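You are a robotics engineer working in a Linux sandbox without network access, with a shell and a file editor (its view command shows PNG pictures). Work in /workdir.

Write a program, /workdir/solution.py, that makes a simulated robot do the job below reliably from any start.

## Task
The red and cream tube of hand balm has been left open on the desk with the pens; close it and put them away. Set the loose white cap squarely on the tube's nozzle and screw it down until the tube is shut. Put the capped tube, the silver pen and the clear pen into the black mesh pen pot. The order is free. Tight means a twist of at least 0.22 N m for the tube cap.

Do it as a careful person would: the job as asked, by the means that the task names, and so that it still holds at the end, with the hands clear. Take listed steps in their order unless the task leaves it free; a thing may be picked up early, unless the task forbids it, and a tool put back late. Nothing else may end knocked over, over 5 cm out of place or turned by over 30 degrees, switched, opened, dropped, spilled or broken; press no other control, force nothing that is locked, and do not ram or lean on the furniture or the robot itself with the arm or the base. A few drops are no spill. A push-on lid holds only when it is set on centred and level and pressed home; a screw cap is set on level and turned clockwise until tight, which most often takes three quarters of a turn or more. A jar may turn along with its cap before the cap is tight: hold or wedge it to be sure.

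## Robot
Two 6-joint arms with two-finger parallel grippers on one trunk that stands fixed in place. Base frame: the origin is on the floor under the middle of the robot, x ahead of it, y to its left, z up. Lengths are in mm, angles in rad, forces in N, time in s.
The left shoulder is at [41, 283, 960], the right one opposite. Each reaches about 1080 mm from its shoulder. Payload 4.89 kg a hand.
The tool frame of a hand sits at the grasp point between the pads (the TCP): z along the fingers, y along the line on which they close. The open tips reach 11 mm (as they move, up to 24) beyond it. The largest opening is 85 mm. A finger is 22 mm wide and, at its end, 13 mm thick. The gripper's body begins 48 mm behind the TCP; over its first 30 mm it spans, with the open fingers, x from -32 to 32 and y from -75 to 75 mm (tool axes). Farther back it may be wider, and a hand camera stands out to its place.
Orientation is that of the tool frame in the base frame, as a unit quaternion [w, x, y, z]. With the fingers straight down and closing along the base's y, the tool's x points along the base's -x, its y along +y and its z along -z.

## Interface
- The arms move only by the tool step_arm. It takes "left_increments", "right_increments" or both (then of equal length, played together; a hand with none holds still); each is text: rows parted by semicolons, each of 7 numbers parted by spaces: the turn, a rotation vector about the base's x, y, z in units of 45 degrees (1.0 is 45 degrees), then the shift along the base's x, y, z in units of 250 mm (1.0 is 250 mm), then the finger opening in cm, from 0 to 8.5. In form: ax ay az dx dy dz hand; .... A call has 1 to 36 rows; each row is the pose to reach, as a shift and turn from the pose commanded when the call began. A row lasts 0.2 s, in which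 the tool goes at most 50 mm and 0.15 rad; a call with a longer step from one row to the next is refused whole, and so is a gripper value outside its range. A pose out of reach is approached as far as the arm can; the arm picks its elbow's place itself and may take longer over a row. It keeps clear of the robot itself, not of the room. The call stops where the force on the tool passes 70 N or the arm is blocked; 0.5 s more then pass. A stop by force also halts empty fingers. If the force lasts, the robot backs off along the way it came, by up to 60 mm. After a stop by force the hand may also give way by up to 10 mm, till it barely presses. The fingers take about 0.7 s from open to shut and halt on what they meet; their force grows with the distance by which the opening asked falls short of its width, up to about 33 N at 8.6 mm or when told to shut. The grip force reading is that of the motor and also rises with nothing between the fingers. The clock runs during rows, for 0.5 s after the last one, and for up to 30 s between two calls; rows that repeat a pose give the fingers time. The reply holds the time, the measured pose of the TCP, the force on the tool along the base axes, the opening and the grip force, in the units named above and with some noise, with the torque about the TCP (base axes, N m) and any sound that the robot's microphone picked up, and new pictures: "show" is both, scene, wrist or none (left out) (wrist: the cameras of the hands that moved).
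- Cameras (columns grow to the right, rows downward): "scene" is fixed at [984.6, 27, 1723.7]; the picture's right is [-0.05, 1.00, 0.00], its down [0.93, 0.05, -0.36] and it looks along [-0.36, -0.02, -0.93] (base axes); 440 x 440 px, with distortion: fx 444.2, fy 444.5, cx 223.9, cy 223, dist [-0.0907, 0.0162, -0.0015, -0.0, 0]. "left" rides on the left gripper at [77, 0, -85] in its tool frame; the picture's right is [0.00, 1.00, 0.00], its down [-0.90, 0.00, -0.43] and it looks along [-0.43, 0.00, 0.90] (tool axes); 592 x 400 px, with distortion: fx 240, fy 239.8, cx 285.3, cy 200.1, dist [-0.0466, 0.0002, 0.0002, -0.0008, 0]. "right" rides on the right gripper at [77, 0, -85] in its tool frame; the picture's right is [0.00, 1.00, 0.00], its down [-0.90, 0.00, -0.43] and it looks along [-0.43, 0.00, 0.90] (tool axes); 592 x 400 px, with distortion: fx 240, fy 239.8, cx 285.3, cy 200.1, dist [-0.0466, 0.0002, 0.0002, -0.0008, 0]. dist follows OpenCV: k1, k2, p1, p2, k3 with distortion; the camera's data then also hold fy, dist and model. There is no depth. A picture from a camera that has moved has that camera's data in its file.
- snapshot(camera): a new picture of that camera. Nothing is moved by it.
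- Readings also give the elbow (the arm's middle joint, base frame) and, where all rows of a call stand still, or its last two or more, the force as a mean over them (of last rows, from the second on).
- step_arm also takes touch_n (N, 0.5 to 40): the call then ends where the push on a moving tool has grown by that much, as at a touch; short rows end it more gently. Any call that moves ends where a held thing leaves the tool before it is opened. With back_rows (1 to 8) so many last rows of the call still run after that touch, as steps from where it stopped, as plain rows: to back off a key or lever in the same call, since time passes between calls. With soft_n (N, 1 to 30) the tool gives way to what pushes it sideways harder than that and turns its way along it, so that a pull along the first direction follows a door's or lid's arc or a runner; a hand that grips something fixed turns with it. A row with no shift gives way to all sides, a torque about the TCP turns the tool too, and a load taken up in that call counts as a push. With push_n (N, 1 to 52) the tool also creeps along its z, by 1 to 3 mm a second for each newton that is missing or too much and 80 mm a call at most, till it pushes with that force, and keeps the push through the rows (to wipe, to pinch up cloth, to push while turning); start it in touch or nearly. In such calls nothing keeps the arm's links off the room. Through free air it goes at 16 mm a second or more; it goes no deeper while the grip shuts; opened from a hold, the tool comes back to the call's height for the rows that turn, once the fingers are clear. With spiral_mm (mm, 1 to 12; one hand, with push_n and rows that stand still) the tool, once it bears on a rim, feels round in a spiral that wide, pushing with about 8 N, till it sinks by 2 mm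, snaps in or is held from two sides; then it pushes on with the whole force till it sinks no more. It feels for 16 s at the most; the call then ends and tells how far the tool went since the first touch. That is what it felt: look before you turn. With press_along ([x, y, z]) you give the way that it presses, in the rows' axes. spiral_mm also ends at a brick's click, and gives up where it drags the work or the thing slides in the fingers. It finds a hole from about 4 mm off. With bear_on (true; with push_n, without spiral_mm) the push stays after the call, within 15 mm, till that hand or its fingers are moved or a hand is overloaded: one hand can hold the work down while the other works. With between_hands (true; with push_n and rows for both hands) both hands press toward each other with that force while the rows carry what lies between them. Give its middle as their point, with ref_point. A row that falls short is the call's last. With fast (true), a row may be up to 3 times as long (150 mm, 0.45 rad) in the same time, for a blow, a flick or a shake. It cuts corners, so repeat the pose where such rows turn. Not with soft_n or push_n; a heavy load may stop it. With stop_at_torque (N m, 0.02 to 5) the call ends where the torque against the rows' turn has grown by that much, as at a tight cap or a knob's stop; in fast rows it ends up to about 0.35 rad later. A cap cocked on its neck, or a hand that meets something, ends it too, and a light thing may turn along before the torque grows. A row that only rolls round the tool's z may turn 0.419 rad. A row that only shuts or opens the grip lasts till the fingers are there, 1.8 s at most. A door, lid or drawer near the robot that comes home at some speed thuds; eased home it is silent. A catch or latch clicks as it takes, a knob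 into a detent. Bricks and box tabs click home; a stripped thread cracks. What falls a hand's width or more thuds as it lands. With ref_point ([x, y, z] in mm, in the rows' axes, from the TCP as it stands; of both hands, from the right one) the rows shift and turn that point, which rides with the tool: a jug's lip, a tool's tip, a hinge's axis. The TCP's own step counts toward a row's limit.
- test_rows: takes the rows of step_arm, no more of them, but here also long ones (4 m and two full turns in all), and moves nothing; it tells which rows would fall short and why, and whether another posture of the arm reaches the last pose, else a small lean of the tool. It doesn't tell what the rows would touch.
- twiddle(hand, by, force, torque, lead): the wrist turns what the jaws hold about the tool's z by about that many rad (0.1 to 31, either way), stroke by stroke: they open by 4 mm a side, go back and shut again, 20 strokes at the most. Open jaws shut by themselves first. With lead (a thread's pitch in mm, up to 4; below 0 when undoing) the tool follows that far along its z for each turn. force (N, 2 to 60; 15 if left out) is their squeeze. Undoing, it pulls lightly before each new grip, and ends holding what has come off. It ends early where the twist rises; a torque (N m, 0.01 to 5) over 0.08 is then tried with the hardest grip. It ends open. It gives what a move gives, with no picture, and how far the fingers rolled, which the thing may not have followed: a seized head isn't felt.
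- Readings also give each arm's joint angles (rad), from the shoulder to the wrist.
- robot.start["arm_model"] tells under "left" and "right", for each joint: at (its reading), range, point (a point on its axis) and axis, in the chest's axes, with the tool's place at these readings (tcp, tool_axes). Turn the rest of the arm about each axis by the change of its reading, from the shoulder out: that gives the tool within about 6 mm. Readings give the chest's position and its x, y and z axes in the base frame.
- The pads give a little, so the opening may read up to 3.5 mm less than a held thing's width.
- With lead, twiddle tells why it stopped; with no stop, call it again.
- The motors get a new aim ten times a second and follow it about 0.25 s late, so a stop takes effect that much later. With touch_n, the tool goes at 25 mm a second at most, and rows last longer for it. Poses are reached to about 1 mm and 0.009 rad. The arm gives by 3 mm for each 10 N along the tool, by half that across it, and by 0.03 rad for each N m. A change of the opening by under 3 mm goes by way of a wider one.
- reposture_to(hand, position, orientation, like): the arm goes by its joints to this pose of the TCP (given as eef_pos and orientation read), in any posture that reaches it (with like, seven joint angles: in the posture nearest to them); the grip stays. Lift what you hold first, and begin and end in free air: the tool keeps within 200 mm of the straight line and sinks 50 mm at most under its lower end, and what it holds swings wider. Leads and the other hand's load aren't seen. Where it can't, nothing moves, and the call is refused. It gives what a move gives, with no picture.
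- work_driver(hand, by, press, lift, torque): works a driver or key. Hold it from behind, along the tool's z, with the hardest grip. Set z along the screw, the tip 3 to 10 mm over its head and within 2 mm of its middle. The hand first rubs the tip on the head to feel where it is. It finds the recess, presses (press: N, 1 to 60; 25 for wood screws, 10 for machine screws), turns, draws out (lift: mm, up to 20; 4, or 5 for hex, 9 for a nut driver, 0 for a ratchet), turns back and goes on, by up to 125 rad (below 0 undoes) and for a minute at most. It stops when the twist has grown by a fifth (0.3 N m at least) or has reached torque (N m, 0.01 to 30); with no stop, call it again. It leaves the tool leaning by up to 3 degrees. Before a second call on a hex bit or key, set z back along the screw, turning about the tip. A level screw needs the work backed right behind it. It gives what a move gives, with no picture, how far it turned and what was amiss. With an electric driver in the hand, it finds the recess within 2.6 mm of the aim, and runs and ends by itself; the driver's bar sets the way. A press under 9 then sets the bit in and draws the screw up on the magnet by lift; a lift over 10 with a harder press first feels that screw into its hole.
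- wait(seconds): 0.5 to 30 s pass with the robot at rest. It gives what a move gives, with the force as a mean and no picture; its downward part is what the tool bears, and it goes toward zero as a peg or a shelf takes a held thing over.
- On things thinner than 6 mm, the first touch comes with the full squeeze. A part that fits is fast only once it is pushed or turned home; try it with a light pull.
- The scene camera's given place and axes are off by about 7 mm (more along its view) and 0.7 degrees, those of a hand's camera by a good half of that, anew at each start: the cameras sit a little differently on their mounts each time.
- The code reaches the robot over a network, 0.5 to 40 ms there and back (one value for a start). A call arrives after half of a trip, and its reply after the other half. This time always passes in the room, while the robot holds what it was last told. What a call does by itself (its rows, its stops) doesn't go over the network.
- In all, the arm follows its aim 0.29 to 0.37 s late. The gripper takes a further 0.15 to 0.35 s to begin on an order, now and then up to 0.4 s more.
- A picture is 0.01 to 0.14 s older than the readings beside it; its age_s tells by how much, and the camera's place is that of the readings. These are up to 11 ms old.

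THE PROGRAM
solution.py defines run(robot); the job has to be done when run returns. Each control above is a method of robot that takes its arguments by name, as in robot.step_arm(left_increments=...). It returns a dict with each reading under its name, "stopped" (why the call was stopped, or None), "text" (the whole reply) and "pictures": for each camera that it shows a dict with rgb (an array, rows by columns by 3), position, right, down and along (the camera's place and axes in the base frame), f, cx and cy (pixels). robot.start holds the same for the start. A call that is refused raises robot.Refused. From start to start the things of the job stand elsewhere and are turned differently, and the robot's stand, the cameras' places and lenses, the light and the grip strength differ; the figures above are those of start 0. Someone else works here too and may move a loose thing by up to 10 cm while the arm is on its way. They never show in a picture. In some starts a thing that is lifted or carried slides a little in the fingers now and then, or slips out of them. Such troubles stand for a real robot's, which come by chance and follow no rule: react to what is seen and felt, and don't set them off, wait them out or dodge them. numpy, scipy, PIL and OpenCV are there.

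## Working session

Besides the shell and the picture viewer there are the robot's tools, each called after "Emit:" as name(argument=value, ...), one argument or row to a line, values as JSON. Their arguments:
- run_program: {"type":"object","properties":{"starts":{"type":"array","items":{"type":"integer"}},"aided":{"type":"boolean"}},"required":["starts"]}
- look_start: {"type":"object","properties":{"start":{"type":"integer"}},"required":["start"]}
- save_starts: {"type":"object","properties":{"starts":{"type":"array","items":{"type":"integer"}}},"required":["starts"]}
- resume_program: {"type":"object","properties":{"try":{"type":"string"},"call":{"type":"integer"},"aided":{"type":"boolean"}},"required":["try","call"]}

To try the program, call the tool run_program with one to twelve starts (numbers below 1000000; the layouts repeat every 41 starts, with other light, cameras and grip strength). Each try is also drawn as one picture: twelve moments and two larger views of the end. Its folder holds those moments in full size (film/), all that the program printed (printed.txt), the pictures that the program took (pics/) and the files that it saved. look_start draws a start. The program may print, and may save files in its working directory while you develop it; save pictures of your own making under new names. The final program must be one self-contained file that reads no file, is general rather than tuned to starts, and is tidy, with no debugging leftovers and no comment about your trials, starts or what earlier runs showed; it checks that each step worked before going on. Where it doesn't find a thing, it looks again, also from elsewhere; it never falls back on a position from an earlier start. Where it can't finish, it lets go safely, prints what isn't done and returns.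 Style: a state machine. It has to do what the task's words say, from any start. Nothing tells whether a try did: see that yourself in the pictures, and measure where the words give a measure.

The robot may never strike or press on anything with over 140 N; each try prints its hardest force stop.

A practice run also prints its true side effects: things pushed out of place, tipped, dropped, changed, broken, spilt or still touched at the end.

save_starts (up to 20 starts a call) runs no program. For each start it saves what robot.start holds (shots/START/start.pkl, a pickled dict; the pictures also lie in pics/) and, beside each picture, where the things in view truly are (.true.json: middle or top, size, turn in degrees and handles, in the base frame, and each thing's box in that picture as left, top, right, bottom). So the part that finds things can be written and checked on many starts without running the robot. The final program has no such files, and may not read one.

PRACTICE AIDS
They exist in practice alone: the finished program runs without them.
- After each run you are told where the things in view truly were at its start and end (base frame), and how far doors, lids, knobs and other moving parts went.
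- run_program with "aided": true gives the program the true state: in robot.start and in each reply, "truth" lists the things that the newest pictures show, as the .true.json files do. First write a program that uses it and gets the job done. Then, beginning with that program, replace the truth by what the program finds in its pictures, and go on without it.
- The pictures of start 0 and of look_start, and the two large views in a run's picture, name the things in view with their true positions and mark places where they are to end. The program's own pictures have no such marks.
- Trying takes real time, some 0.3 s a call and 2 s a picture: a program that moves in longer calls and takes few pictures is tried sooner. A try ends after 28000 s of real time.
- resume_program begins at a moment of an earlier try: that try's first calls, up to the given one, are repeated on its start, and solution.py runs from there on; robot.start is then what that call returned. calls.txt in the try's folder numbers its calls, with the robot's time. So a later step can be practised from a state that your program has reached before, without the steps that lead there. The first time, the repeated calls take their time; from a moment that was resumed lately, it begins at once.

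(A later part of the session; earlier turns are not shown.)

```bash
cd /workdir; ls; wc -l src/*.py; ls runs | tail -20; cd dev; python3 slips.py 021
```

```text
build.sh
dev
pics
runs
shots
solution.py
src
start0
summ.py
   124 src/00_head.py
   151 src/10_view.py
   194 src/30_room.py
   105 src/40_arm.py
   244 src/45_move.py
   182 src/50_find.py
   224 src/55_fit.py
   359 src/60_plan.py
   551 src/70_job.py
  2134 total
017_start0
017_start1
017_start16
017_start9
018_start0
018_start1
018_start27
018_start50
019_start2
019_start3
019_start66
019_start8
020_start2
020_start21
020_start22
020_start25
021_start0
021_start1
021_start16
021_start27
021_start0 80 F cap ax -108/11 edge 149 high 52 -> d[12. 36.] z760 t180
021_start0 183 F cap ax -105/11 edge 147 high 184 -> d[ 14. -31.] z760 t180
021_start0 322 F tube ax -20/12 edge 102 high 158 -> d[  80. -171.] z778 t83
021_start0 375 F pen ax -57/17 edge 83 high 215 -> d[-11.   0.] z816 t68
021_start0 401 F pen ax 44/24 edge 109 high 215 -> d[166. 163.] z758 t120
021_start0 453 F pen ax 29/24 edge 108 high 207 -> d[81. 46.] z758 t120
021_start1 84 F cap ax -105/5 edge 98 high 110 -> d[22. 34.] z760 t180
021_start1 183 F cap ax -99/7 edge 123 high 151 -> d[ 9. 21.] z760 t0
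021_start1 286 F tube ax -43/12 edge 81 high 117 -> d[34.  0.] z759 t82
021_start1 383 F tube ax -39/12 edge 162 high 158 -> d[-2.  3.] z792 t35
021_start1 407 F pen ax 114/90 edge 222 high 152 -> d[  9. -15.] z758 t0
021_start1 477 F pen ax 136/1 edge 160 high 219 -> d[ 13. -27.] z821 t66
021_start1 504 F pen ax -1/11 edge 180 high 238 -> d[-6. -3.] z824 t73
021_start16 111 real tube ax -50/83 edge 68 high 52 -> d[ 64. -36.] z759 t82
021_start16 111 real cap ax -95/13 edge 104 high 109 -> d[-22.  16.] z760 t0
021_start16 156 F cap ax -95/12 edge 104 high 106 -> d[-0. -8.] z760 t0
021_start16 265 F tube ax 119/12 edge 68 high 106 -> d[-29.  61.] z759 t83
021_start16 326 F tube ax 120/12 edge 68 high 158 -> d[-31.  61.] z759 t82
021_start16 406 real pen ax 79/90 edge 252 high 48 -> None
021_start16 455 F pen ax -16/14 edge 155 high 223 -> d[-6. 29.] z816 t110
021_start16 478 F pen ax -128/17 edge 139 high 228 -> d[16. 10.] z821 t90
021_start27 84 F cap ax -95/19 edge 122 high 163 -> d[-16. -53.] z760 t0
021_start27 159 F cap ax -95/12 edge 117 high 123 -> d[3. 7.] z760 t0
021_start27 276 F tube ax -90/15 edge 75 high 181 -> d[22. 68.] z759 t82
021_start27 340 F tube ax -92/16 edge 76 high 186 -> d[34. 78.] z759 t82
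021_start27 426 F pen ax 48/23 edge 96 high 207 -> d[ 84. 136.] z758 t120
021_start27 476 F pen ax 33/41 edge 78 high 189 -> d[108.  51.] z758 t60
021_start27 586 F pen ax -67/51 edge 97 high 191 -> d[18. -6.] z758 t60
```

```bash
cd /workdir; cat src/00_head.py src/30_room.py
```

```text
"""Cap the hand balm tube, then put it and both pens into the mesh pen pot.

The scene camera finds the things; the hand cameras, calibrated on the desk's grain, measure them from close by.
Every move is checked against a model of the arms and of the room before it is played. A state machine picks the
next step from what is seen, so a thing that was moved or has slipped is simply found and taken again.
Lengths are in mm and angles in degrees; joint angles and rotation vectors are in rad.
"""
import contextlib
import functools
import itertools
import re
from dataclasses import dataclass, replace

import cv2
import numpy as np
from scipy import ndimage
from scipy.optimize import least_squares
from scipy.spatial.distance import cdist
from scipy.spatial.transform import Rotation

X, Y, Z = np.eye(3)
DOWN = np.diag([-1.0, 1.0, -1.0])           # fingers straight down, hand camera on the robot's side

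# The things of the job.
COUNT = {"tube": 1, "cap": 1, "pen": 2}
CAP_RADIUS, CAP_HEIGHT = 12.0, 15.0
POT_RADIUS, POT_HEIGHT, POT_FLOOR = 40.0, 98.0, 3.0
PEN_RADIUS, PEN_LENGTH = 4.5, 153.0
TUBE_SLOPE = 7.7                            # a lying tube rests on its seam and its shoulder
TUBE_TAIL, TUBE_SHOULDER = -43.0, 42.5      # along the tube's axis, from the middle of its body
TUBE_BANDS = (-32.3, -15.5, 15.0)           # red to cream, cream to red, red to cream
TUBE_LINE = 42.0                            # a dark line under the shoulder
NOZZLE_FOOT, NOZZLE_TOP, NOZZLE_RADIUS = 46.0, 53.7, 5.2
CAP_SET_ON, CAP_SHUT = 49.6, 46.2           # the cap's rim when it rests on the thread, and when it is shut
SNUG, TIGHT = 0.1, 0.22                     # N m
DESK_HEIGHT = 750.0                         # a first guess; the survey measures it


class Setback(Exception):
    """A step did not go as planned; the state machine recovers and looks again."""


# ---------------------------------------------------------------------------------------------------- geometry

def unit(v):
    return np.asarray(v, float) / np.linalg.norm(v, axis=-1, keepdims=True)


def cross(a, b):
    return np.array([a[1] * b[2] - a[2] * b[1], a[2] * b[0] - a[0] * b[2], a[0] * b[1] - a[1] * b[0]])


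def turn(axis, degrees):
    return Rotation.from_rotvec(unit(axis) * np.radians(degrees)).as_matrix()


def rotvec(R):
    return Rotation.from_matrix(R).as_rotvec()


def turned(a, b):
    """The angle between two orientations, in rad."""
    return np.arccos(np.clip(((a * b).sum() - 1) / 2, -1, 1))


def frame(z, x):
    """The axes, as columns, with this z and an x as near as possible to the given one."""
    z = unit(z)
    x = unit(x - z * (x @ z))
    return np.column_stack([x, cross(z, x), z])


def heading(degrees):
    return np.array([np.cos(np.radians(degrees)), np.sin(np.radians(degrees)), 0.0])


def bearing(v):
    return np.degrees(np.arctan2(v[1], v[0]))


def angle_between(a, b):
    return np.degrees(np.arccos(np.clip(unit(a) @ unit(b), -1, 1)))


def flat_distance(a, b):
    return np.linalg.norm((np.asarray(a) - b)[..., :2], axis=-1)


def grid(origin, u, v, us, vs):
    """Points origin + a u + b v, with a along the rows and b along the columns."""
    return origin + np.multiply.outer(us, u)[:, None] + np.multiply.outer(vs, v)[None]


def circle(centre, axes, radius, count):
    a = np.linspace(0, 2 * np.pi, count, endpoint=False)
    return centre + radius * (np.outer(np.cos(a), axes[:, 0]) + np.outer(np.sin(a), axes[:, 1]))


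@dataclass(eq=False)
class Pose:
    p: np.ndarray
    R: np.ndarray

    def __matmul__(self, other):
        return Pose(self.p + self.R @ other.p, self.R @ other.R)

    def inverse(self):
        return Pose(-self.R.T @ self.p, self.R.T)

    def apply(self, points):
        return self.p + np.asarray(points, float) @ self.R.T

    def shifted(self, by):
        return Pose(self.p + by, self.R)

    def nudged(self, x):
        """Shifted by x[:3] along its own axes and turned by x[3:] (degrees) about them."""
        return self @ Pose(np.array(x[:3], float), Rotation.from_rotvec(np.radians(x[3:])).as_matrix())

    @property
    def z(self):
        return self.R[:, 2]


# ---------------------------------------------------------------------------------------------------- the room

@dataclass(eq=False)
class Thing:
    """A thing of the job. The z of its pose runs to the nozzle, the pen's button, the cap's top or the pot's rim."""
    kind: str
    pose: Pose
    length: float = 0.0         # pens only
    capped: bool = False        # the tube only
    score: float = 0.0          # how well the picture matched

    @property
    def p(self):
        return self.pose.p

    @property
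    def axis(self):
        return self.pose.z

    @property
    def lies(self):
        return abs(self.axis[2]) < 0.5

    @property
    def upright(self):
        return self.axis[2] > 0.5

    def at(self, along):
        return self.p + np.multiply.outer(along, self.axis)

    def moved(self, pose):
        return replace(self, pose=pose)

    def balls(self):
        """Spheres (x, y, z, radius) that cover the thing."""
        if self.kind == "pen":
            return spheres(self.at(np.linspace(-0.5, 0.5, 21) * self.length), PEN_RADIUS + 1)
        if self.kind == "cap":
            return spheres(self.at([0.0]), CAP_RADIUS + 2)
        if self.kind == "pot":
            wall = [circle(self.at(h), self.pose.R, POT_RADIUS - 6, 16) for h in np.linspace(8, POT_HEIGHT - 6, 7)]
            return spheres(np.vstack(wall), 8.0)
        along = np.linspace(TUBE_TAIL + 3, TUBE_SHOULDER + 6, 10)
        width, depth = tube_section(along)
        radius = np.maximum(depth, 4)
        side = np.outer(width - radius, self.pose.R[:, 0])
        return np.vstack([spheres(self.at(along) + k * side, radius) for k in (-1, 0, 1)])


def spheres(centres, radius):
    return np.column_stack([centres, np.broadcast_to(radius, len(centres))])


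def tube_section(along):
    """Half the width and half the thickness of the tube's body at this place on its axis."""
    ends = [TUBE_TAIL, TUBE_SHOULDER]
    return np.interp(along, ends, [18.0, 11.5]), np.interp(along, ends, [1.0, 11.5])


def lying(kind, place, yaw, desk, **details):
    """A thing that lies on the desk with its axis toward this bearing."""
    height = {"pen": PEN_RADIUS, "tube": 6.3, "cap": CAP_RADIUS}[kind]
    slope = np.radians(TUBE_SLOPE if kind == "tube" else 0)
    axes = frame(heading(yaw) * np.cos(slope) + Z * np.sin(slope), heading(yaw + 90))
    return Thing(kind, Pose(np.r_[place[:2], desk + height], axes), **details)


def cap_on(tube):
    """The cap as it sits on the shut tube."""
    return Thing("cap", tube.pose.shifted((CAP_SHUT + CAP_HEIGHT / 2) * tube.axis))


def rim_height(cap, tube):
    """Where the cap's rim is on the tube's axis."""
    return (cap.at(-CAP_HEIGHT / 2) - tube.p) @ tube.axis


def standing(kind, place, desk, up=Z):
    return Thing(kind, Pose(np.r_[place[:2], desk + {"cap": CAP_HEIGHT / 2, "pot": 0}[kind]], frame(up, X)))


class Room:
    """The furniture, placed by the desk's origin (on its front edge), and the things last seen on the desk."""

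    # Boxes: middle (x, y), yaw, size (x, y), bottom and top, all from the desk's origin.
    FURNITURE = np.array([
        [400, 0, 0, 800, 1800, -60, 0],         # desk top
        [151, -424, 32, 350, 248, 0, 22],       # closed laptop
        [155, 583, 43, 286, 384, 0, 22],        # open laptop
        [385, -179, -10, 180, 200, 0, 3],       # mouse pad
        [382, -160, 15, 115, 70, 0, 40],        # mouse
        [455, 12, 0, 120, 190, 0, 50],          # audio interface
        [351, 220, 0, 82, 82, 0, 8],            # note pad
        [440, 315, 0, 130, 270, 0, 15],         # hub and cables
        [330, 435, 0, 116, 100, 0, 15],         # plugs
        [271, 694, 43, 90, 380, 0, 260],        # the open laptop's screen
        [600, 0, 0, 376, 1800, 60, 155],        # shelf
        [600, 0, 0, 290, 1800, 0, 520],         # monitor
        [399, -376, -22, 230, 180, 110, 520],   # loudspeaker
    ], float)
    FLAT = slice(1, 7)

    def __init__(self, origin):
        self.origin = np.array(origin, float)
        self.things = []            # on the desk
        self.stowed = []            # in the pot
        self.phantoms = []          # seen from afar, but not from close by
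        self.pot = None

    @property
    def desk(self):
        return self.origin[2]

    def update(self, old, new):
        """Put a thing on the desk in the place of another; either may be None. The pot takes along what is in it."""
        if (old or new).kind != "pot":
            self.things = [thing for thing in self.things if thing is not old] + ([new] if new else [])
        elif new:
            self.stowed = [thing.moved(thing.pose.shifted(new.p - self.pot.p)) for thing in self.stowed]
            self.pot = new

    def take(self, thing):
        """A hand has this thing; so it is not in the pot, if it was thought to be."""
        self.update(thing, None)
        self.phantoms = []
        alike = [other for other in self.stowed if other.kind == thing.kind]
        if len(alike) >= COUNT[thing.kind]:
            self.stowed = [other for other in self.stowed if other is not alike[-1]]

    def catches(self, thing):
        """Whether a pen or the shut tube, dropped from there, falls into the pot."""
        foot = thing.at(TUBE_TAIL if thing.capped else -thing.length / 2)
        return (thing.capped or thing.kind == "pen") and thing.upright and flat_distance(foot, self.pot.p) < POT_RADIUS

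    @contextlib.contextmanager
    def supposing(self, old, new):
        before = self.things, self.stowed, self.pot
        self.update(old, new)
        try:
            yield
        finally:
            self.things, self.stowed, self.pot = before

    def find(self, kind):
        return [thing for thing in self.things if thing.kind == kind]

    def missing(self):
        """The kinds of things that are not all accounted for."""
        kinds = [thing.kind for thing in self.things + self.stowed]
        kinds += ["cap"] * any(thing.capped for thing in self.things + self.stowed)
        return [kind for kind, count in COUNT.items() if kinds.count(kind) < count]

    def pot_hull(self):
        """Corners of a solid that covers the pot and whatever may stick out of it."""
        rings = [(0, POT_RADIUS), (POT_HEIGHT, POT_RADIUS + 2)]
        rings += [(PEN_LENGTH + 8, POT_RADIUS + 25)] * any(thing.kind == "pen" for thing in self.stowed)
        return np.vstack([circle(self.pot.at(height), np.eye(3), radius, 16) for height, radius in rings])

    @staticmethod
    def box_distances(points, boxes):
        """Signed distances from points, given from the desk's origin, to each of the boxes (last axis)."""
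        x, y, yaw, size_x, size_y, bottom, top = boxes.T
        dx, dy, z = points[..., :1] - x, points[..., 1:2] - y, points[..., 2:3]
        c, s = np.cos(np.radians(yaw)), np.sin(np.radians(yaw))
        gaps = np.stack([np.abs(c * dx + s * dy) - size_x / 2, np.abs(c * dy - s * dx) - size_y / 2,
                         np.maximum(bottom - z, z - top)])
        return np.linalg.norm(np.maximum(gaps, 0), axis=0) + np.minimum(gaps.max(0), 0)

    def from_clutter(self, points, higher_than=0.0):
        """How far these places on the desk are from the clutter that stands on it."""
        local = (np.asarray(points, float) - self.origin) * [1, 1, 0] + Z
        return self.box_distances(local, self.FURNITURE[self.FURNITURE[:, 6] > higher_than]).min(-1)

    def from_edge(self, points):
        return np.asarray(points)[..., 0] - self.origin[0]

    def pot_distance(self, points, height=POT_HEIGHT):
        side, top = flat_distance(points, self.pot.p) - POT_RADIUS - 1, points[..., 2] - self.desk - height
        return np.hypot(np.maximum(side, 0), np.maximum(top, 0)) + np.minimum(np.maximum(side, top), 0)

    def clearance(self, balls, but=(), others=np.zeros((0, 4))):
        """The least gap from these spheres to the furniture, to the things (except `but`) and to other spheres."""
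        points, radii = balls[:, :3], balls[:, 3]
        gaps = self.box_distances(points - self.origin, self.FURNITURE).min(-1)
        if self.pot and self.pot not in but:
            gaps = np.minimum(gaps, self.pot_distance(points))
        others = np.vstack([others] + [thing.balls() for thing in self.things + self.stowed if thing not in but])
        reach = others[:, 3:] + radii.max() + 30
        near = others[((others[:, :3] > points.min(0) - reach) & (others[:, :3] < points.max(0) + reach)).all(1)]
        if len(near):
            gaps = np.minimum(gaps, (cdist(points, near[:, :3]) - near[:, 3]).min(1))
        return (gaps - radii).min()
```

```bash
cd /workdir; cat src/70_job.py | head -450
```

```text
# ---------------------------------------------------------------------------------------------------- the job

class Job:
    """The state machine. Each state is a method that does one step, checks it and returns the next state."""
    PATIENCE = 45               # so many setbacks are made good before the job is given up
    STUCK, HOPELESS = 3, 8      # after so much trouble at one place a thing is moved elsewhere, or left for later

    def __init__(self, robot):
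        self.body = Body(robot)
        self.left, self.right = self.body.left, self.body.right
        self.room = self.planner = None
        self.surveyed = self.searched = False
        self.setbacks = self.searches = 0
        self.pot_place = None       # where the pot stood before the robot moved it
        self.target = None          # the thing that is being worked on, as it lay on the desk
        self.plan = None            # what one state has planned for the next
        self.troubles = []          # the targets of past setbacks and shifts

    def run(self):
        state = self.survey
        while state:
            log("STATE", state.__name__)  #DEV
            try:
                state = state()
            except Setback as setback:
                print(f"Setback: {setback}.")
                self.setbacks += 1
                self.troubles += [self.target] if self.target else []
                self.target = None
                state = self.recover if self.setbacks <= self.PATIENCE else self.give_up

    def trouble_at(self, thing):
        return sum(past.kind == thing.kind and flat_distance(past.p, thing.p) < 25 for past in self.troubles)

    # ------------------------------------------------------------------------------------------ looking

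    def survey(self):
        """Place the furniture, and calibrate all three cameras on the desk's grain."""
        body = self.body
        self.room = body.room = Room(find_desk([body.view("scene")], DESK_HEIGHT))
        self.planner = Planner(body)
        self.send_home()
        views, middle = [], self.room.origin * [1, 0, 1] + 150 * X
        for arm, side in ((self.left, 1), (self.right, -1)):
            for tilt, lean, roll, back in ((15, 0, 0, 0), (25, 0, 70, 0), (25, 0, -70, 0), (35, 20, 0, 0), (5, -10, 20, 110)):
                axes = turn(X, -lean * side) @ turn(Y, -tilt) @ DOWN @ turn(Z, roll * side)
                eye = middle + [-back, 60 * side, 0] - 320 * axes @ unit([-0.16, 0, 1])
                arm.go(Pose(eye - axes @ CAMERA, axes))
                views.append(body.view(arm.name))
            arm.go(arm.home)
        body.mounts["left"], body.mounts["right"], height, misfit = calibrate(views, [0] * 5 + [1] * 5, middle, DESK_HEIGHT)
        if misfit > 0.6:
            raise Setback("the hand cameras don't agree on the desk")
        scene = body.view("scene")
        body.mounts["scene"] = align_scene(scene, views[::2], np.r_[middle[:2], height])
        self.room.origin = find_desk([scene] + views[::5], height)
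        self.surveyed = True
        log("calibrated", body.mounts, self.room.origin, misfit)  #DEV
        return self.look

    def send_home(self):
        for arm in sorted((self.left, self.right), key=lambda arm: -arm.pose.p[2]):
            if not arm.load:
                arm.go(arm.home)

    def view_from(self, stance):
        self.clear_for(stance.arm)
        stance.arm.go(stance.pose)
        return self.body.view(stance.arm.name)

    def overviews(self):
        """Pictures of the desk, each with the square it covers: the scene camera's, then the hands' from all over."""
        room = self.room
        yield self.body.view("scene"), room.origin + [200, 80, 0], 460
        for x, y in ((120, -230), (290, -100), (120, 0), (290, 120), (120, 210), (170, 380)):
            place = room.origin + [x, y, 0]
            for stance in itertools.islice(self.planner.lookouts(place, 340), 1):
                yield self.view_from(stance), place, 220

    def look(self, everywhere=False):
        """Find the pot and what is still on the desk."""
        room, pot = self.room, None
        self.send_home()
        self.target, room.things = None, []
        for view, centre, half in self.overviews():
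            pot = pot or self.find_pot(view, centre, half)
            if pot:
                view.hide([room.pot_hull()])
                room.things += spot_things(view, room, centre, half)
                if not room.missing() and not everywhere:
                    break
        log("seen", room.pot, *room.things, room.missing())  #DEV
        if not pot:
            raise Setback("the pot is not to be seen")
        return self.choose

    def find_pot(self, view, centre, half):
        pot = spot_pot(view, self.room, centre, half, 2.5)
        if pot:
            known = self.room.pot
            if not known or flat_distance(pot.p, known.p) > 20 and self.astray(pot):    # someone else has moved it
                self.pot_place = pot.p
            self.room.update(known, pot)
        return pot

    def astray(self, pot):
        return flat_distance(pot.p, self.pot_place) > POT_PLAY + 6

    def search(self):
        """Go over the whole desk before the end. If something isn't done, give it a fresh start."""
        self.searches += 1
        if self.undone() and self.searches < 3:
            self.troubles, self.room.phantoms = [], []
        state = self.look(everywhere=True)
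        self.searched = True
        return state

    def choose(self):
        """Decide on the next step from what is on the desk: the tube, then the pens, but what gives trouble last."""
        room, steps = self.room, []
        for tube in room.find("tube"):
            if self.trouble_at(tube) < self.HOPELESS:
                steps += [(tube, self.reach_tube)] if tube.capped else [(c, self.inspect_cap) for c in room.find("cap")]
        pens = sorted(room.find("pen"), key=lambda pen: pen.p[0] - 400 * min(pen.score, 0.3))
        steps += [(pen, self.inspect_pen) for pen in pens]
        steps = [step for step in steps if self.trouble_at(step[0]) < self.HOPELESS]
        things, attempt = [thing for thing, _ in steps], self.trouble_at(room.pot)
        if self.astray(room.pot) and attempt < self.HOPELESS and not any(map(self.trouble_at, things)):
            self.plan = self.planner.nudging(self.pot_place, (10, 30), things, attempt)
            if self.plan:
                self.target = room.pot
                return self.nudge_pot
        if steps:
            self.target, state = min(steps, key=lambda step: self.trouble_at(step[0]) // self.STUCK)
            self.searched = False
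            return state
        return self.finish if self.searched and (self.searches > 2 or not self.undone()) else self.search

    def not_there(self, rough):
        self.room.phantoms.append(rough)
        return Setback(f"a close look shows no {rough.kind} where one seemed to be")

    def inspect_cap(self):
        """Look at the cap from close by, and again from a side if need be, to learn which way up it is."""
        room, planner, rough = self.room, self.planner, self.target
        cap, way, views, sights = rough, -Z, [], []
        for _ in range(3):
            fresh = (stance for stance in planner.lookouts(cap.p, 170, [cap.p], way)
                     if all(angle_between(cap.p - stance.pose.apply(CAMERA), sight) > 25 for sight in sights))
            for stance in itertools.islice(fresh, 1):
                views.append(self.view_from(stance))
                sights.append(cap.p - views[-1].pose.p)
            cap = fit_cap(cap, views, room.desk) if views else cap
            faced = face_cap(cap, views)
            log("cap", cap, faced, face_cap.debug[-2:], truth(self.body))  #DEV
            if cap.score < 0.55:
                raise self.not_there(rough)
            if faced and (len(views) > 1 or angle_between(sights[0], -Z) < 20):
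                break
            way = (np.copysign(1, cap.axis[0]) * cap.axis if cap.lies else X) - Z
        self.target = cap = faced or cap
        room.update(rough, cap)
        if cap.upright and planner.cap_grasps(cap) and self.trouble_at(cap) < self.STUCK:
            return self.reach_tube
        self.plan = not cap.upright and planner.shifting(cap, planner.cap_in_reach, self.trouble_at(cap), righting=True)
        return self.shift if self.plan else self.prepare_shift(cap, planner.cap_in_reach)

    def reach_tube(self):
        self.target = tube = self.room.find("tube")[0]
        if self.planner.tube_in_reach(tube) and self.trouble_at(tube) < self.STUCK:
            return self.take_tube
        return self.prepare_shift(tube, self.planner.tube_in_reach)

    def inspect_pen(self):
        """Look at the pen from close by, to learn where its ends are and which of them is the tip."""
        room, planner, rough = self.room, self.planner, self.target
        if not planner.pen_in_view(rough):
            return self.prepare_shift(rough, planner.pen_in_view)
        for stance in itertools.islice(planner.pen_lookouts(rough), 0, 9, 4):
            pen = measure_pen(rough, self.view_from(stance), room.desk)
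            log("pen", pen, measure_pen.debug[1] if pen else None)  #DEV
            if pen:
                room.update(rough, pen)
                self.target, self.plan = pen, self.trouble_at(pen) < self.STUCK and planner.pen_grasp(pen)
                return self.take_pen if self.plan else self.prepare_shift(pen, planner.pen_in_reach)
        raise self.not_there(rough)

    def look_again(self, thing, arm):
        """The thing as the hand's camera shows it from over the grasp."""
        view = self.body.view(arm.name)
        seen = fit_pen_line(thing, view, self.room.desk, 5.0) if thing.kind == "pen" else fit_on_desk(thing, [view])
        log("again", thing, seen)  #DEV
        if seen.score < (0.4 if thing.kind == "cap" else 0.6):      # the hand's shadow can hide half of the cap
            raise Setback(f"the {thing.kind} is no longer where it was")
        self.room.update(thing, seen)
        return seen

    # ------------------------------------------------------------------------------------------ handling

    def clear_for(self, arm):
        if not arm.other.load:
            arm.other.go(arm.other.home)

    def pick(self, stance, thing):
        """Come down on a planned grasp, feel for the desk, grip, lift and check the grip."""
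        arm, room = stance.arm, self.room
        self.clear_for(arm)
        arm.grip = stance.opening
        arm.go(stance.pose.shifted(HOVER * Z))
        seen = self.look_again(thing, arm)
        if not thing.lies:
            pose = stance.pose.shifted(seen.p - thing.p)
        else:
            pose = seen.pose @ thing.pose.inverse() @ stance.pose
        arm.slide(pose.shifted(26 * Z))
        arm.settle(pose.shifted(26 * Z))
        if arm.feel(-20 * Z, 4.0, step=5.0):
            raise Setback(f"the fingers met something over the {thing.kind}")
        arm.feel(-11 * Z, 3.0, step=1.2)
        log("touch", arm.pose.p - pose.p)  #DEV
        if arm.pose.p[2] > pose.p[2] + 4.5:
            raise Setback(f"the fingers met something beside the {thing.kind}")
        low, high = WIDTH[thing.kind]
        growth = (tip_reach((low + high) / 2) - tip_reach(stance.opening)) * -pose.z[2]
        arm.settle(Pose(np.r_[pose.p[:2], arm.pose.p[2] + growth + 0.6], pose.R), 0.4)
        arm.clasp(stance.load.moved(pose @ stance.load.pose), (low, high))
        arm.rest = arm.pose
        room.take(seen)
        arm.slide(arm.pose.shifted(HOVER * Z), 10.0)
        arm.check_grip()

    def set_down(self, stance):
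        """Lower the load onto the desk until it touches, let it go and lift the hand off."""
        arm = stance.arm
        arm.go(stance.pose.shifted(HOVER * Z))
        arm.check_grip()
        arm.slide(stance.pose.shifted(14 * Z), 10.0)
        arm.feel(-20 * Z, 3.0, step=1.5)
        arm.slide(arm.pose.shifted(0.8 * Z))
        thing = arm.held
        arm.release(stance.opening)
        arm.slide(arm.pose.shifted(HOVER * Z), 12.0)
        self.room.update(None, thing)

    def prepare_shift(self, thing, wanted):
        """Plan to move the thing until it is as wanted or at least nearer, or else what keeps the hands from it."""
        planner = self.planner

        def better(moved):
            return self.trouble_at(moved) < 2 and wanted(moved)

        def nearer(moved):
            return moved.p[0] < thing.p[0] - 30 and any(planner.loose_grasps(moved))

        for target, test in itertools.chain([(thing, better), (thing, nearer)], planner.blockers(thing)):
            self.plan = self.trouble_at(target) < self.HOPELESS and planner.shifting(target, test, self.trouble_at(target))
            if self.plan:
                self.target = target
                return self.shift
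        if flat_distance(thing.p, self.room.pot.p) < 250:
            self.plan = planner.nudging(self.pot_place, (POT_PLAY, 70, 100), [thing], self.trouble_at(thing), away=thing)
        if not self.plan:
            self.troubles += [thing] * self.HOPELESS
            raise Setback(f"the {thing.kind} can't be reached")
        return self.nudge_pot

    def shift(self):
        """Move or turn a thing so that it can be taken in the way that its next step needs."""
        up, down = self.plan
        log("shift", up.arm.name, up.pose, down.pose)  #DEV
        self.pick(up, self.target)
        self.set_down(down)
        self.troubles.append(self.target)
        return self.look

    def nudge_pot(self):
        """Pinch the pot's rim and move the pot out of the way of a grasp, or back to its place."""
        stance, shift = self.plan
        arm = stance.arm
        log("nudge", arm.name, stance.pose, shift)  #DEV
        self.clear_for(arm)
        arm.grip = stance.opening
        arm.go(stance.pose.shifted(HOVER * Z))
        if self.pot_has_moved() or arm.feel(-HOVER * Z, 3.0, step=4.0):
            raise Setback("the fingers did not get over the pot's rim")
        arm.fingers(0.0)
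        log("pinch", arm.opening)  #DEV
        arm.slide(arm.pose.shifted(3 * Z), 2.0)
        arm.slide(arm.pose.shifted(shift), 5.0)
        arm.feel(-4 * Z, 2.0, step=1.0)
        arm.fingers(stance.opening)
        arm.slide(arm.pose.shifted(HOVER * Z), 10.0)
        self.room.update(self.room.pot, self.room.pot.moved(self.room.pot.pose.shifted(shift)))
        self.troubles.append(self.target)
        return self.look

    # ------------------------------------------------------------------------------------------ the tube

    def take_tube(self):
        left = self.left
        self.pick(self.planner.tube_grasp(self.target), self.target)
        if not left.load.capped:
            return self.take_cap
        self.plan = next(self.planner.stations(left.load), None)
        if not self.plan:
            raise Setback("there is no room to hold the tube up")
        left.go(self.plan[0].pose)
        return self.meet

    def take_cap(self):
        self.target = cap = self.room.find("cap")[0]
        plan = self.planner.capping(cap, self.left.load)
        if not plan:
            raise Setback("there is no room to bring the cap and the tube together")
        wait, stance, *self.plan = plan
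        log("capping", wait.pose, stance.pose, self.plan[0].pose, self.plan[1])  #DEV
        self.left.go(wait.pose)
        self.pick(stance, cap)
        return self.meet

    def meet(self):
        """Hold the tube up under the right hand, and measure from two sides how it sits in the fingers."""
        left, right, (station, over) = self.left, self.right, self.plan
        right.go(over)
        left.go(station.pose)
        right.slide(self.planner.over_nozzle(left.held, left.pose, SIDE_LOOK, sideways=True))
        side = self.body.view("right")
        side.hide(balls=right.held.balls() if right.load else ())
        self.measure_tube([self.body.view("left"), side])
        return self.set_cap if right.load else self.screw

    def measure_tube(self, views):
        self.left.check_grip()
        tube = fit_outline(self.left.held, views, self.left.pose.R, [5, 1, 4, 2, 6, 2], aloft=True)
        log("tube in hand", self.left.load, self.left.pose.inverse() @ tube.pose, tube.score)  #DEV
        if tube.score < 0.4:
            raise Setback("the tube doesn't sit right in the fingers")
        self.left.hold(tube)

    def cap_over_nozzle(self, height, aside=(0, 0)):
        """The right hand's pose that has the cap square on the tube's axis, with its rim at this place on it."""
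        tube, cap = self.left.held, self.right.load
        level = self.planner.over_nozzle(tube, self.left.pose, height) @ cap.pose
        return Pose(tube.pose.apply([*aside, height + CAP_HEIGHT / 2]), frame(tube.axis, level.R[:, 0])) @ cap.pose.inverse()

    def set_cap(self):
        """Set the cap on the nozzle. It is on when it is felt to rest on the thread, below the nozzle's top."""
        left, right = self.left, self.right
        right.slide(self.cap_over_nozzle(NOZZLE_TOP + 25))
        right.slide(self.cap_over_nozzle(NOZZLE_TOP + 10), 8.0)
        right.check_grip()
        cap = fit_outline(right.held, [self.body.view("left"), self.body.view("right")], right.pose.R,
                          [4, 0.1, 4, 0.3, 1, 0], aloft=True)
        log("cap in hand", right.load, right.pose.inverse() @ cap.pose, cap.score)  #DEV
        if cap.score < 0.3:
            raise Setback("the cap doesn't sit right in the fingers")
        right.hold(cap)
        for aside in ((0, 0), (0, 2.2), (0, -2.2), (2.2, 0), (-2.2, 0), (0, 4), (0, -4)):
            right.settle(self.cap_over_nozzle(NOZZLE_TOP + 3, aside))
            log("pre", rim_height(right.held, left.held), truth(self.body))  #DEV
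            touched = right.feel(-10 * left.held.axis, 3.0, step=0.8)
            log("set", touched, rim_height(right.held, left.held), truth(self.body), self.body.readings["right_wrist_force"])  #DEV
            if touched and rim_height(right.held, left.held) < (NOZZLE_TOP + CAP_SET_ON) / 2 + 0.3:
                return self.screw
            right.slide(right.pose.shifted(9 * left.held.axis))
        raise Setback("the cap would not go onto the nozzle")

    def turn_cap(self, torque, enough):
        """Turn the cap clockwise, stroke by stroke, up to this torque or until the fingers slip. They end open."""
        self.right.load, self.right.grip = None, 36.0
        for _ in range(3):
            stopped = self.body.call("twiddle", hand="right", by=7.0, force=15, torque=torque, lead=3.2)["stopped"] or ""
            log("twiddle", stopped, self.body.readings.get("fingers rolled"), self.body.readings.get("strokes"), self.left.opening, truth(self.body))  #DEV
            self.left.check_grip()
            slipped_at = re.search(r"about ([\d.]+) N m", stopped)
            if "torque asked" in stopped or slipped_at and float(slipped_at[1]) >= enough:
                return
        raise Setback("the cap did not get tight")

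    def around_cap(self, height, sideways=False):
        """Bring the open right fingers down beside the cap, to this far over its rim."""
        self.right.settle(self.planner.over_nozzle(self.left.held, self.left.pose, CAP_SHUT + height, sideways))

    def screw(self):
        """Run the cap down the thread until it is snug, and see that it has gone all the way."""
        left, right = self.left, self.right
        if not right.load:
            right.fingers(40.0)
            self.around_cap(25)
            self.around_cap(3)
        self.body.view("left")  #DEV
        left.load.capped = True
        self.turn_cap(SNUG, SNUG / 2)
        self.around_cap(8)
        views = [self.body.view("left"), self.body.view("right")]
        self.measure_tube(views)
        rim = measure_rim(left.held, views, aloft=True)
        if not rim:
            raise Setback("the cap is not on the tube")
        return self.regrip if rim < CAP_SHUT + 1.2 else self.unscrew

    def unscrew(self):
        """Take off a cap that has stuck half way, so that it can be set on anew."""
        left, right = self.left, self.right
        self.around_cap(5)
        self.body.call("twiddle", hand="right", by=-9.0, force=25, lead=-3.2)
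        log("unscrew", self.body.reply["text"][:300], truth(self.body))  #DEV
        if right.opening < 2 * CAP_RADIUS + 3:
            right.grip, left.load.capped = 0.0, False
            right.hold(Thing("cap", Pose(right.pose.apply([0, 0, tip_reach(2 * CAP_RADIUS) - 5]), left.held.pose.R)))
            right.slide(right.pose.shifted(20 * left.held.axis), 5.0)
        raise Setback("the cap has stuck before the tube was shut")

    def take_over(self, sideways=False):
        """The right hand takes the tube by its cap, and the left one opens."""
        left, right = self.left, self.right
        self.around_cap(5, sideways)
        right.clasp(left.held, WIDTH["cap"])
        right.rest = Pose(self.room.origin + 85 * Z, frame(tilted(0, 50), Z))
        left.release(OPENING["tube"])

    def regrip(self):
        """Give the tube a quarter turn in the left hand: held by its flat sides, it can't turn along with the cap."""
        left, right, tube = self.left, self.right, self.left.held
        self.take_over(sideways=True)
        right.settle(self.planner.over_nozzle(self.planner.flat_gripped(tube, left.pose), left.pose, CAP_SHUT + 5))
        right.check_grip()
        left.clasp(right.held, WIDTH["flat"])
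        return self.tighten

    def tighten(self):
        """Turn the cap tight, then pass the tube to the right hand."""
        left = self.left
        self.body.view("left")  #DEV
        self.turn_cap(TIGHT + 0.09, TIGHT + 0.02)
        self.take_over()
        left.slide(left.pose.shifted(-WITHDRAW * left.pose.z))
        left.go(left.home)
        return self.stow

    # ------------------------------------------------------------------------------------------ the pot

    def take_pen(self):
        log("take", self.plan.arm.name, self.plan.pose)  #DEV
        self.pick(self.plan, self.target)
        return self.stow

    def stow(self):
        """Lower what the hand holds into the pot and let it go there."""
        room, arm, blocked = self.room, self.left if self.left.load else self.right, []
```

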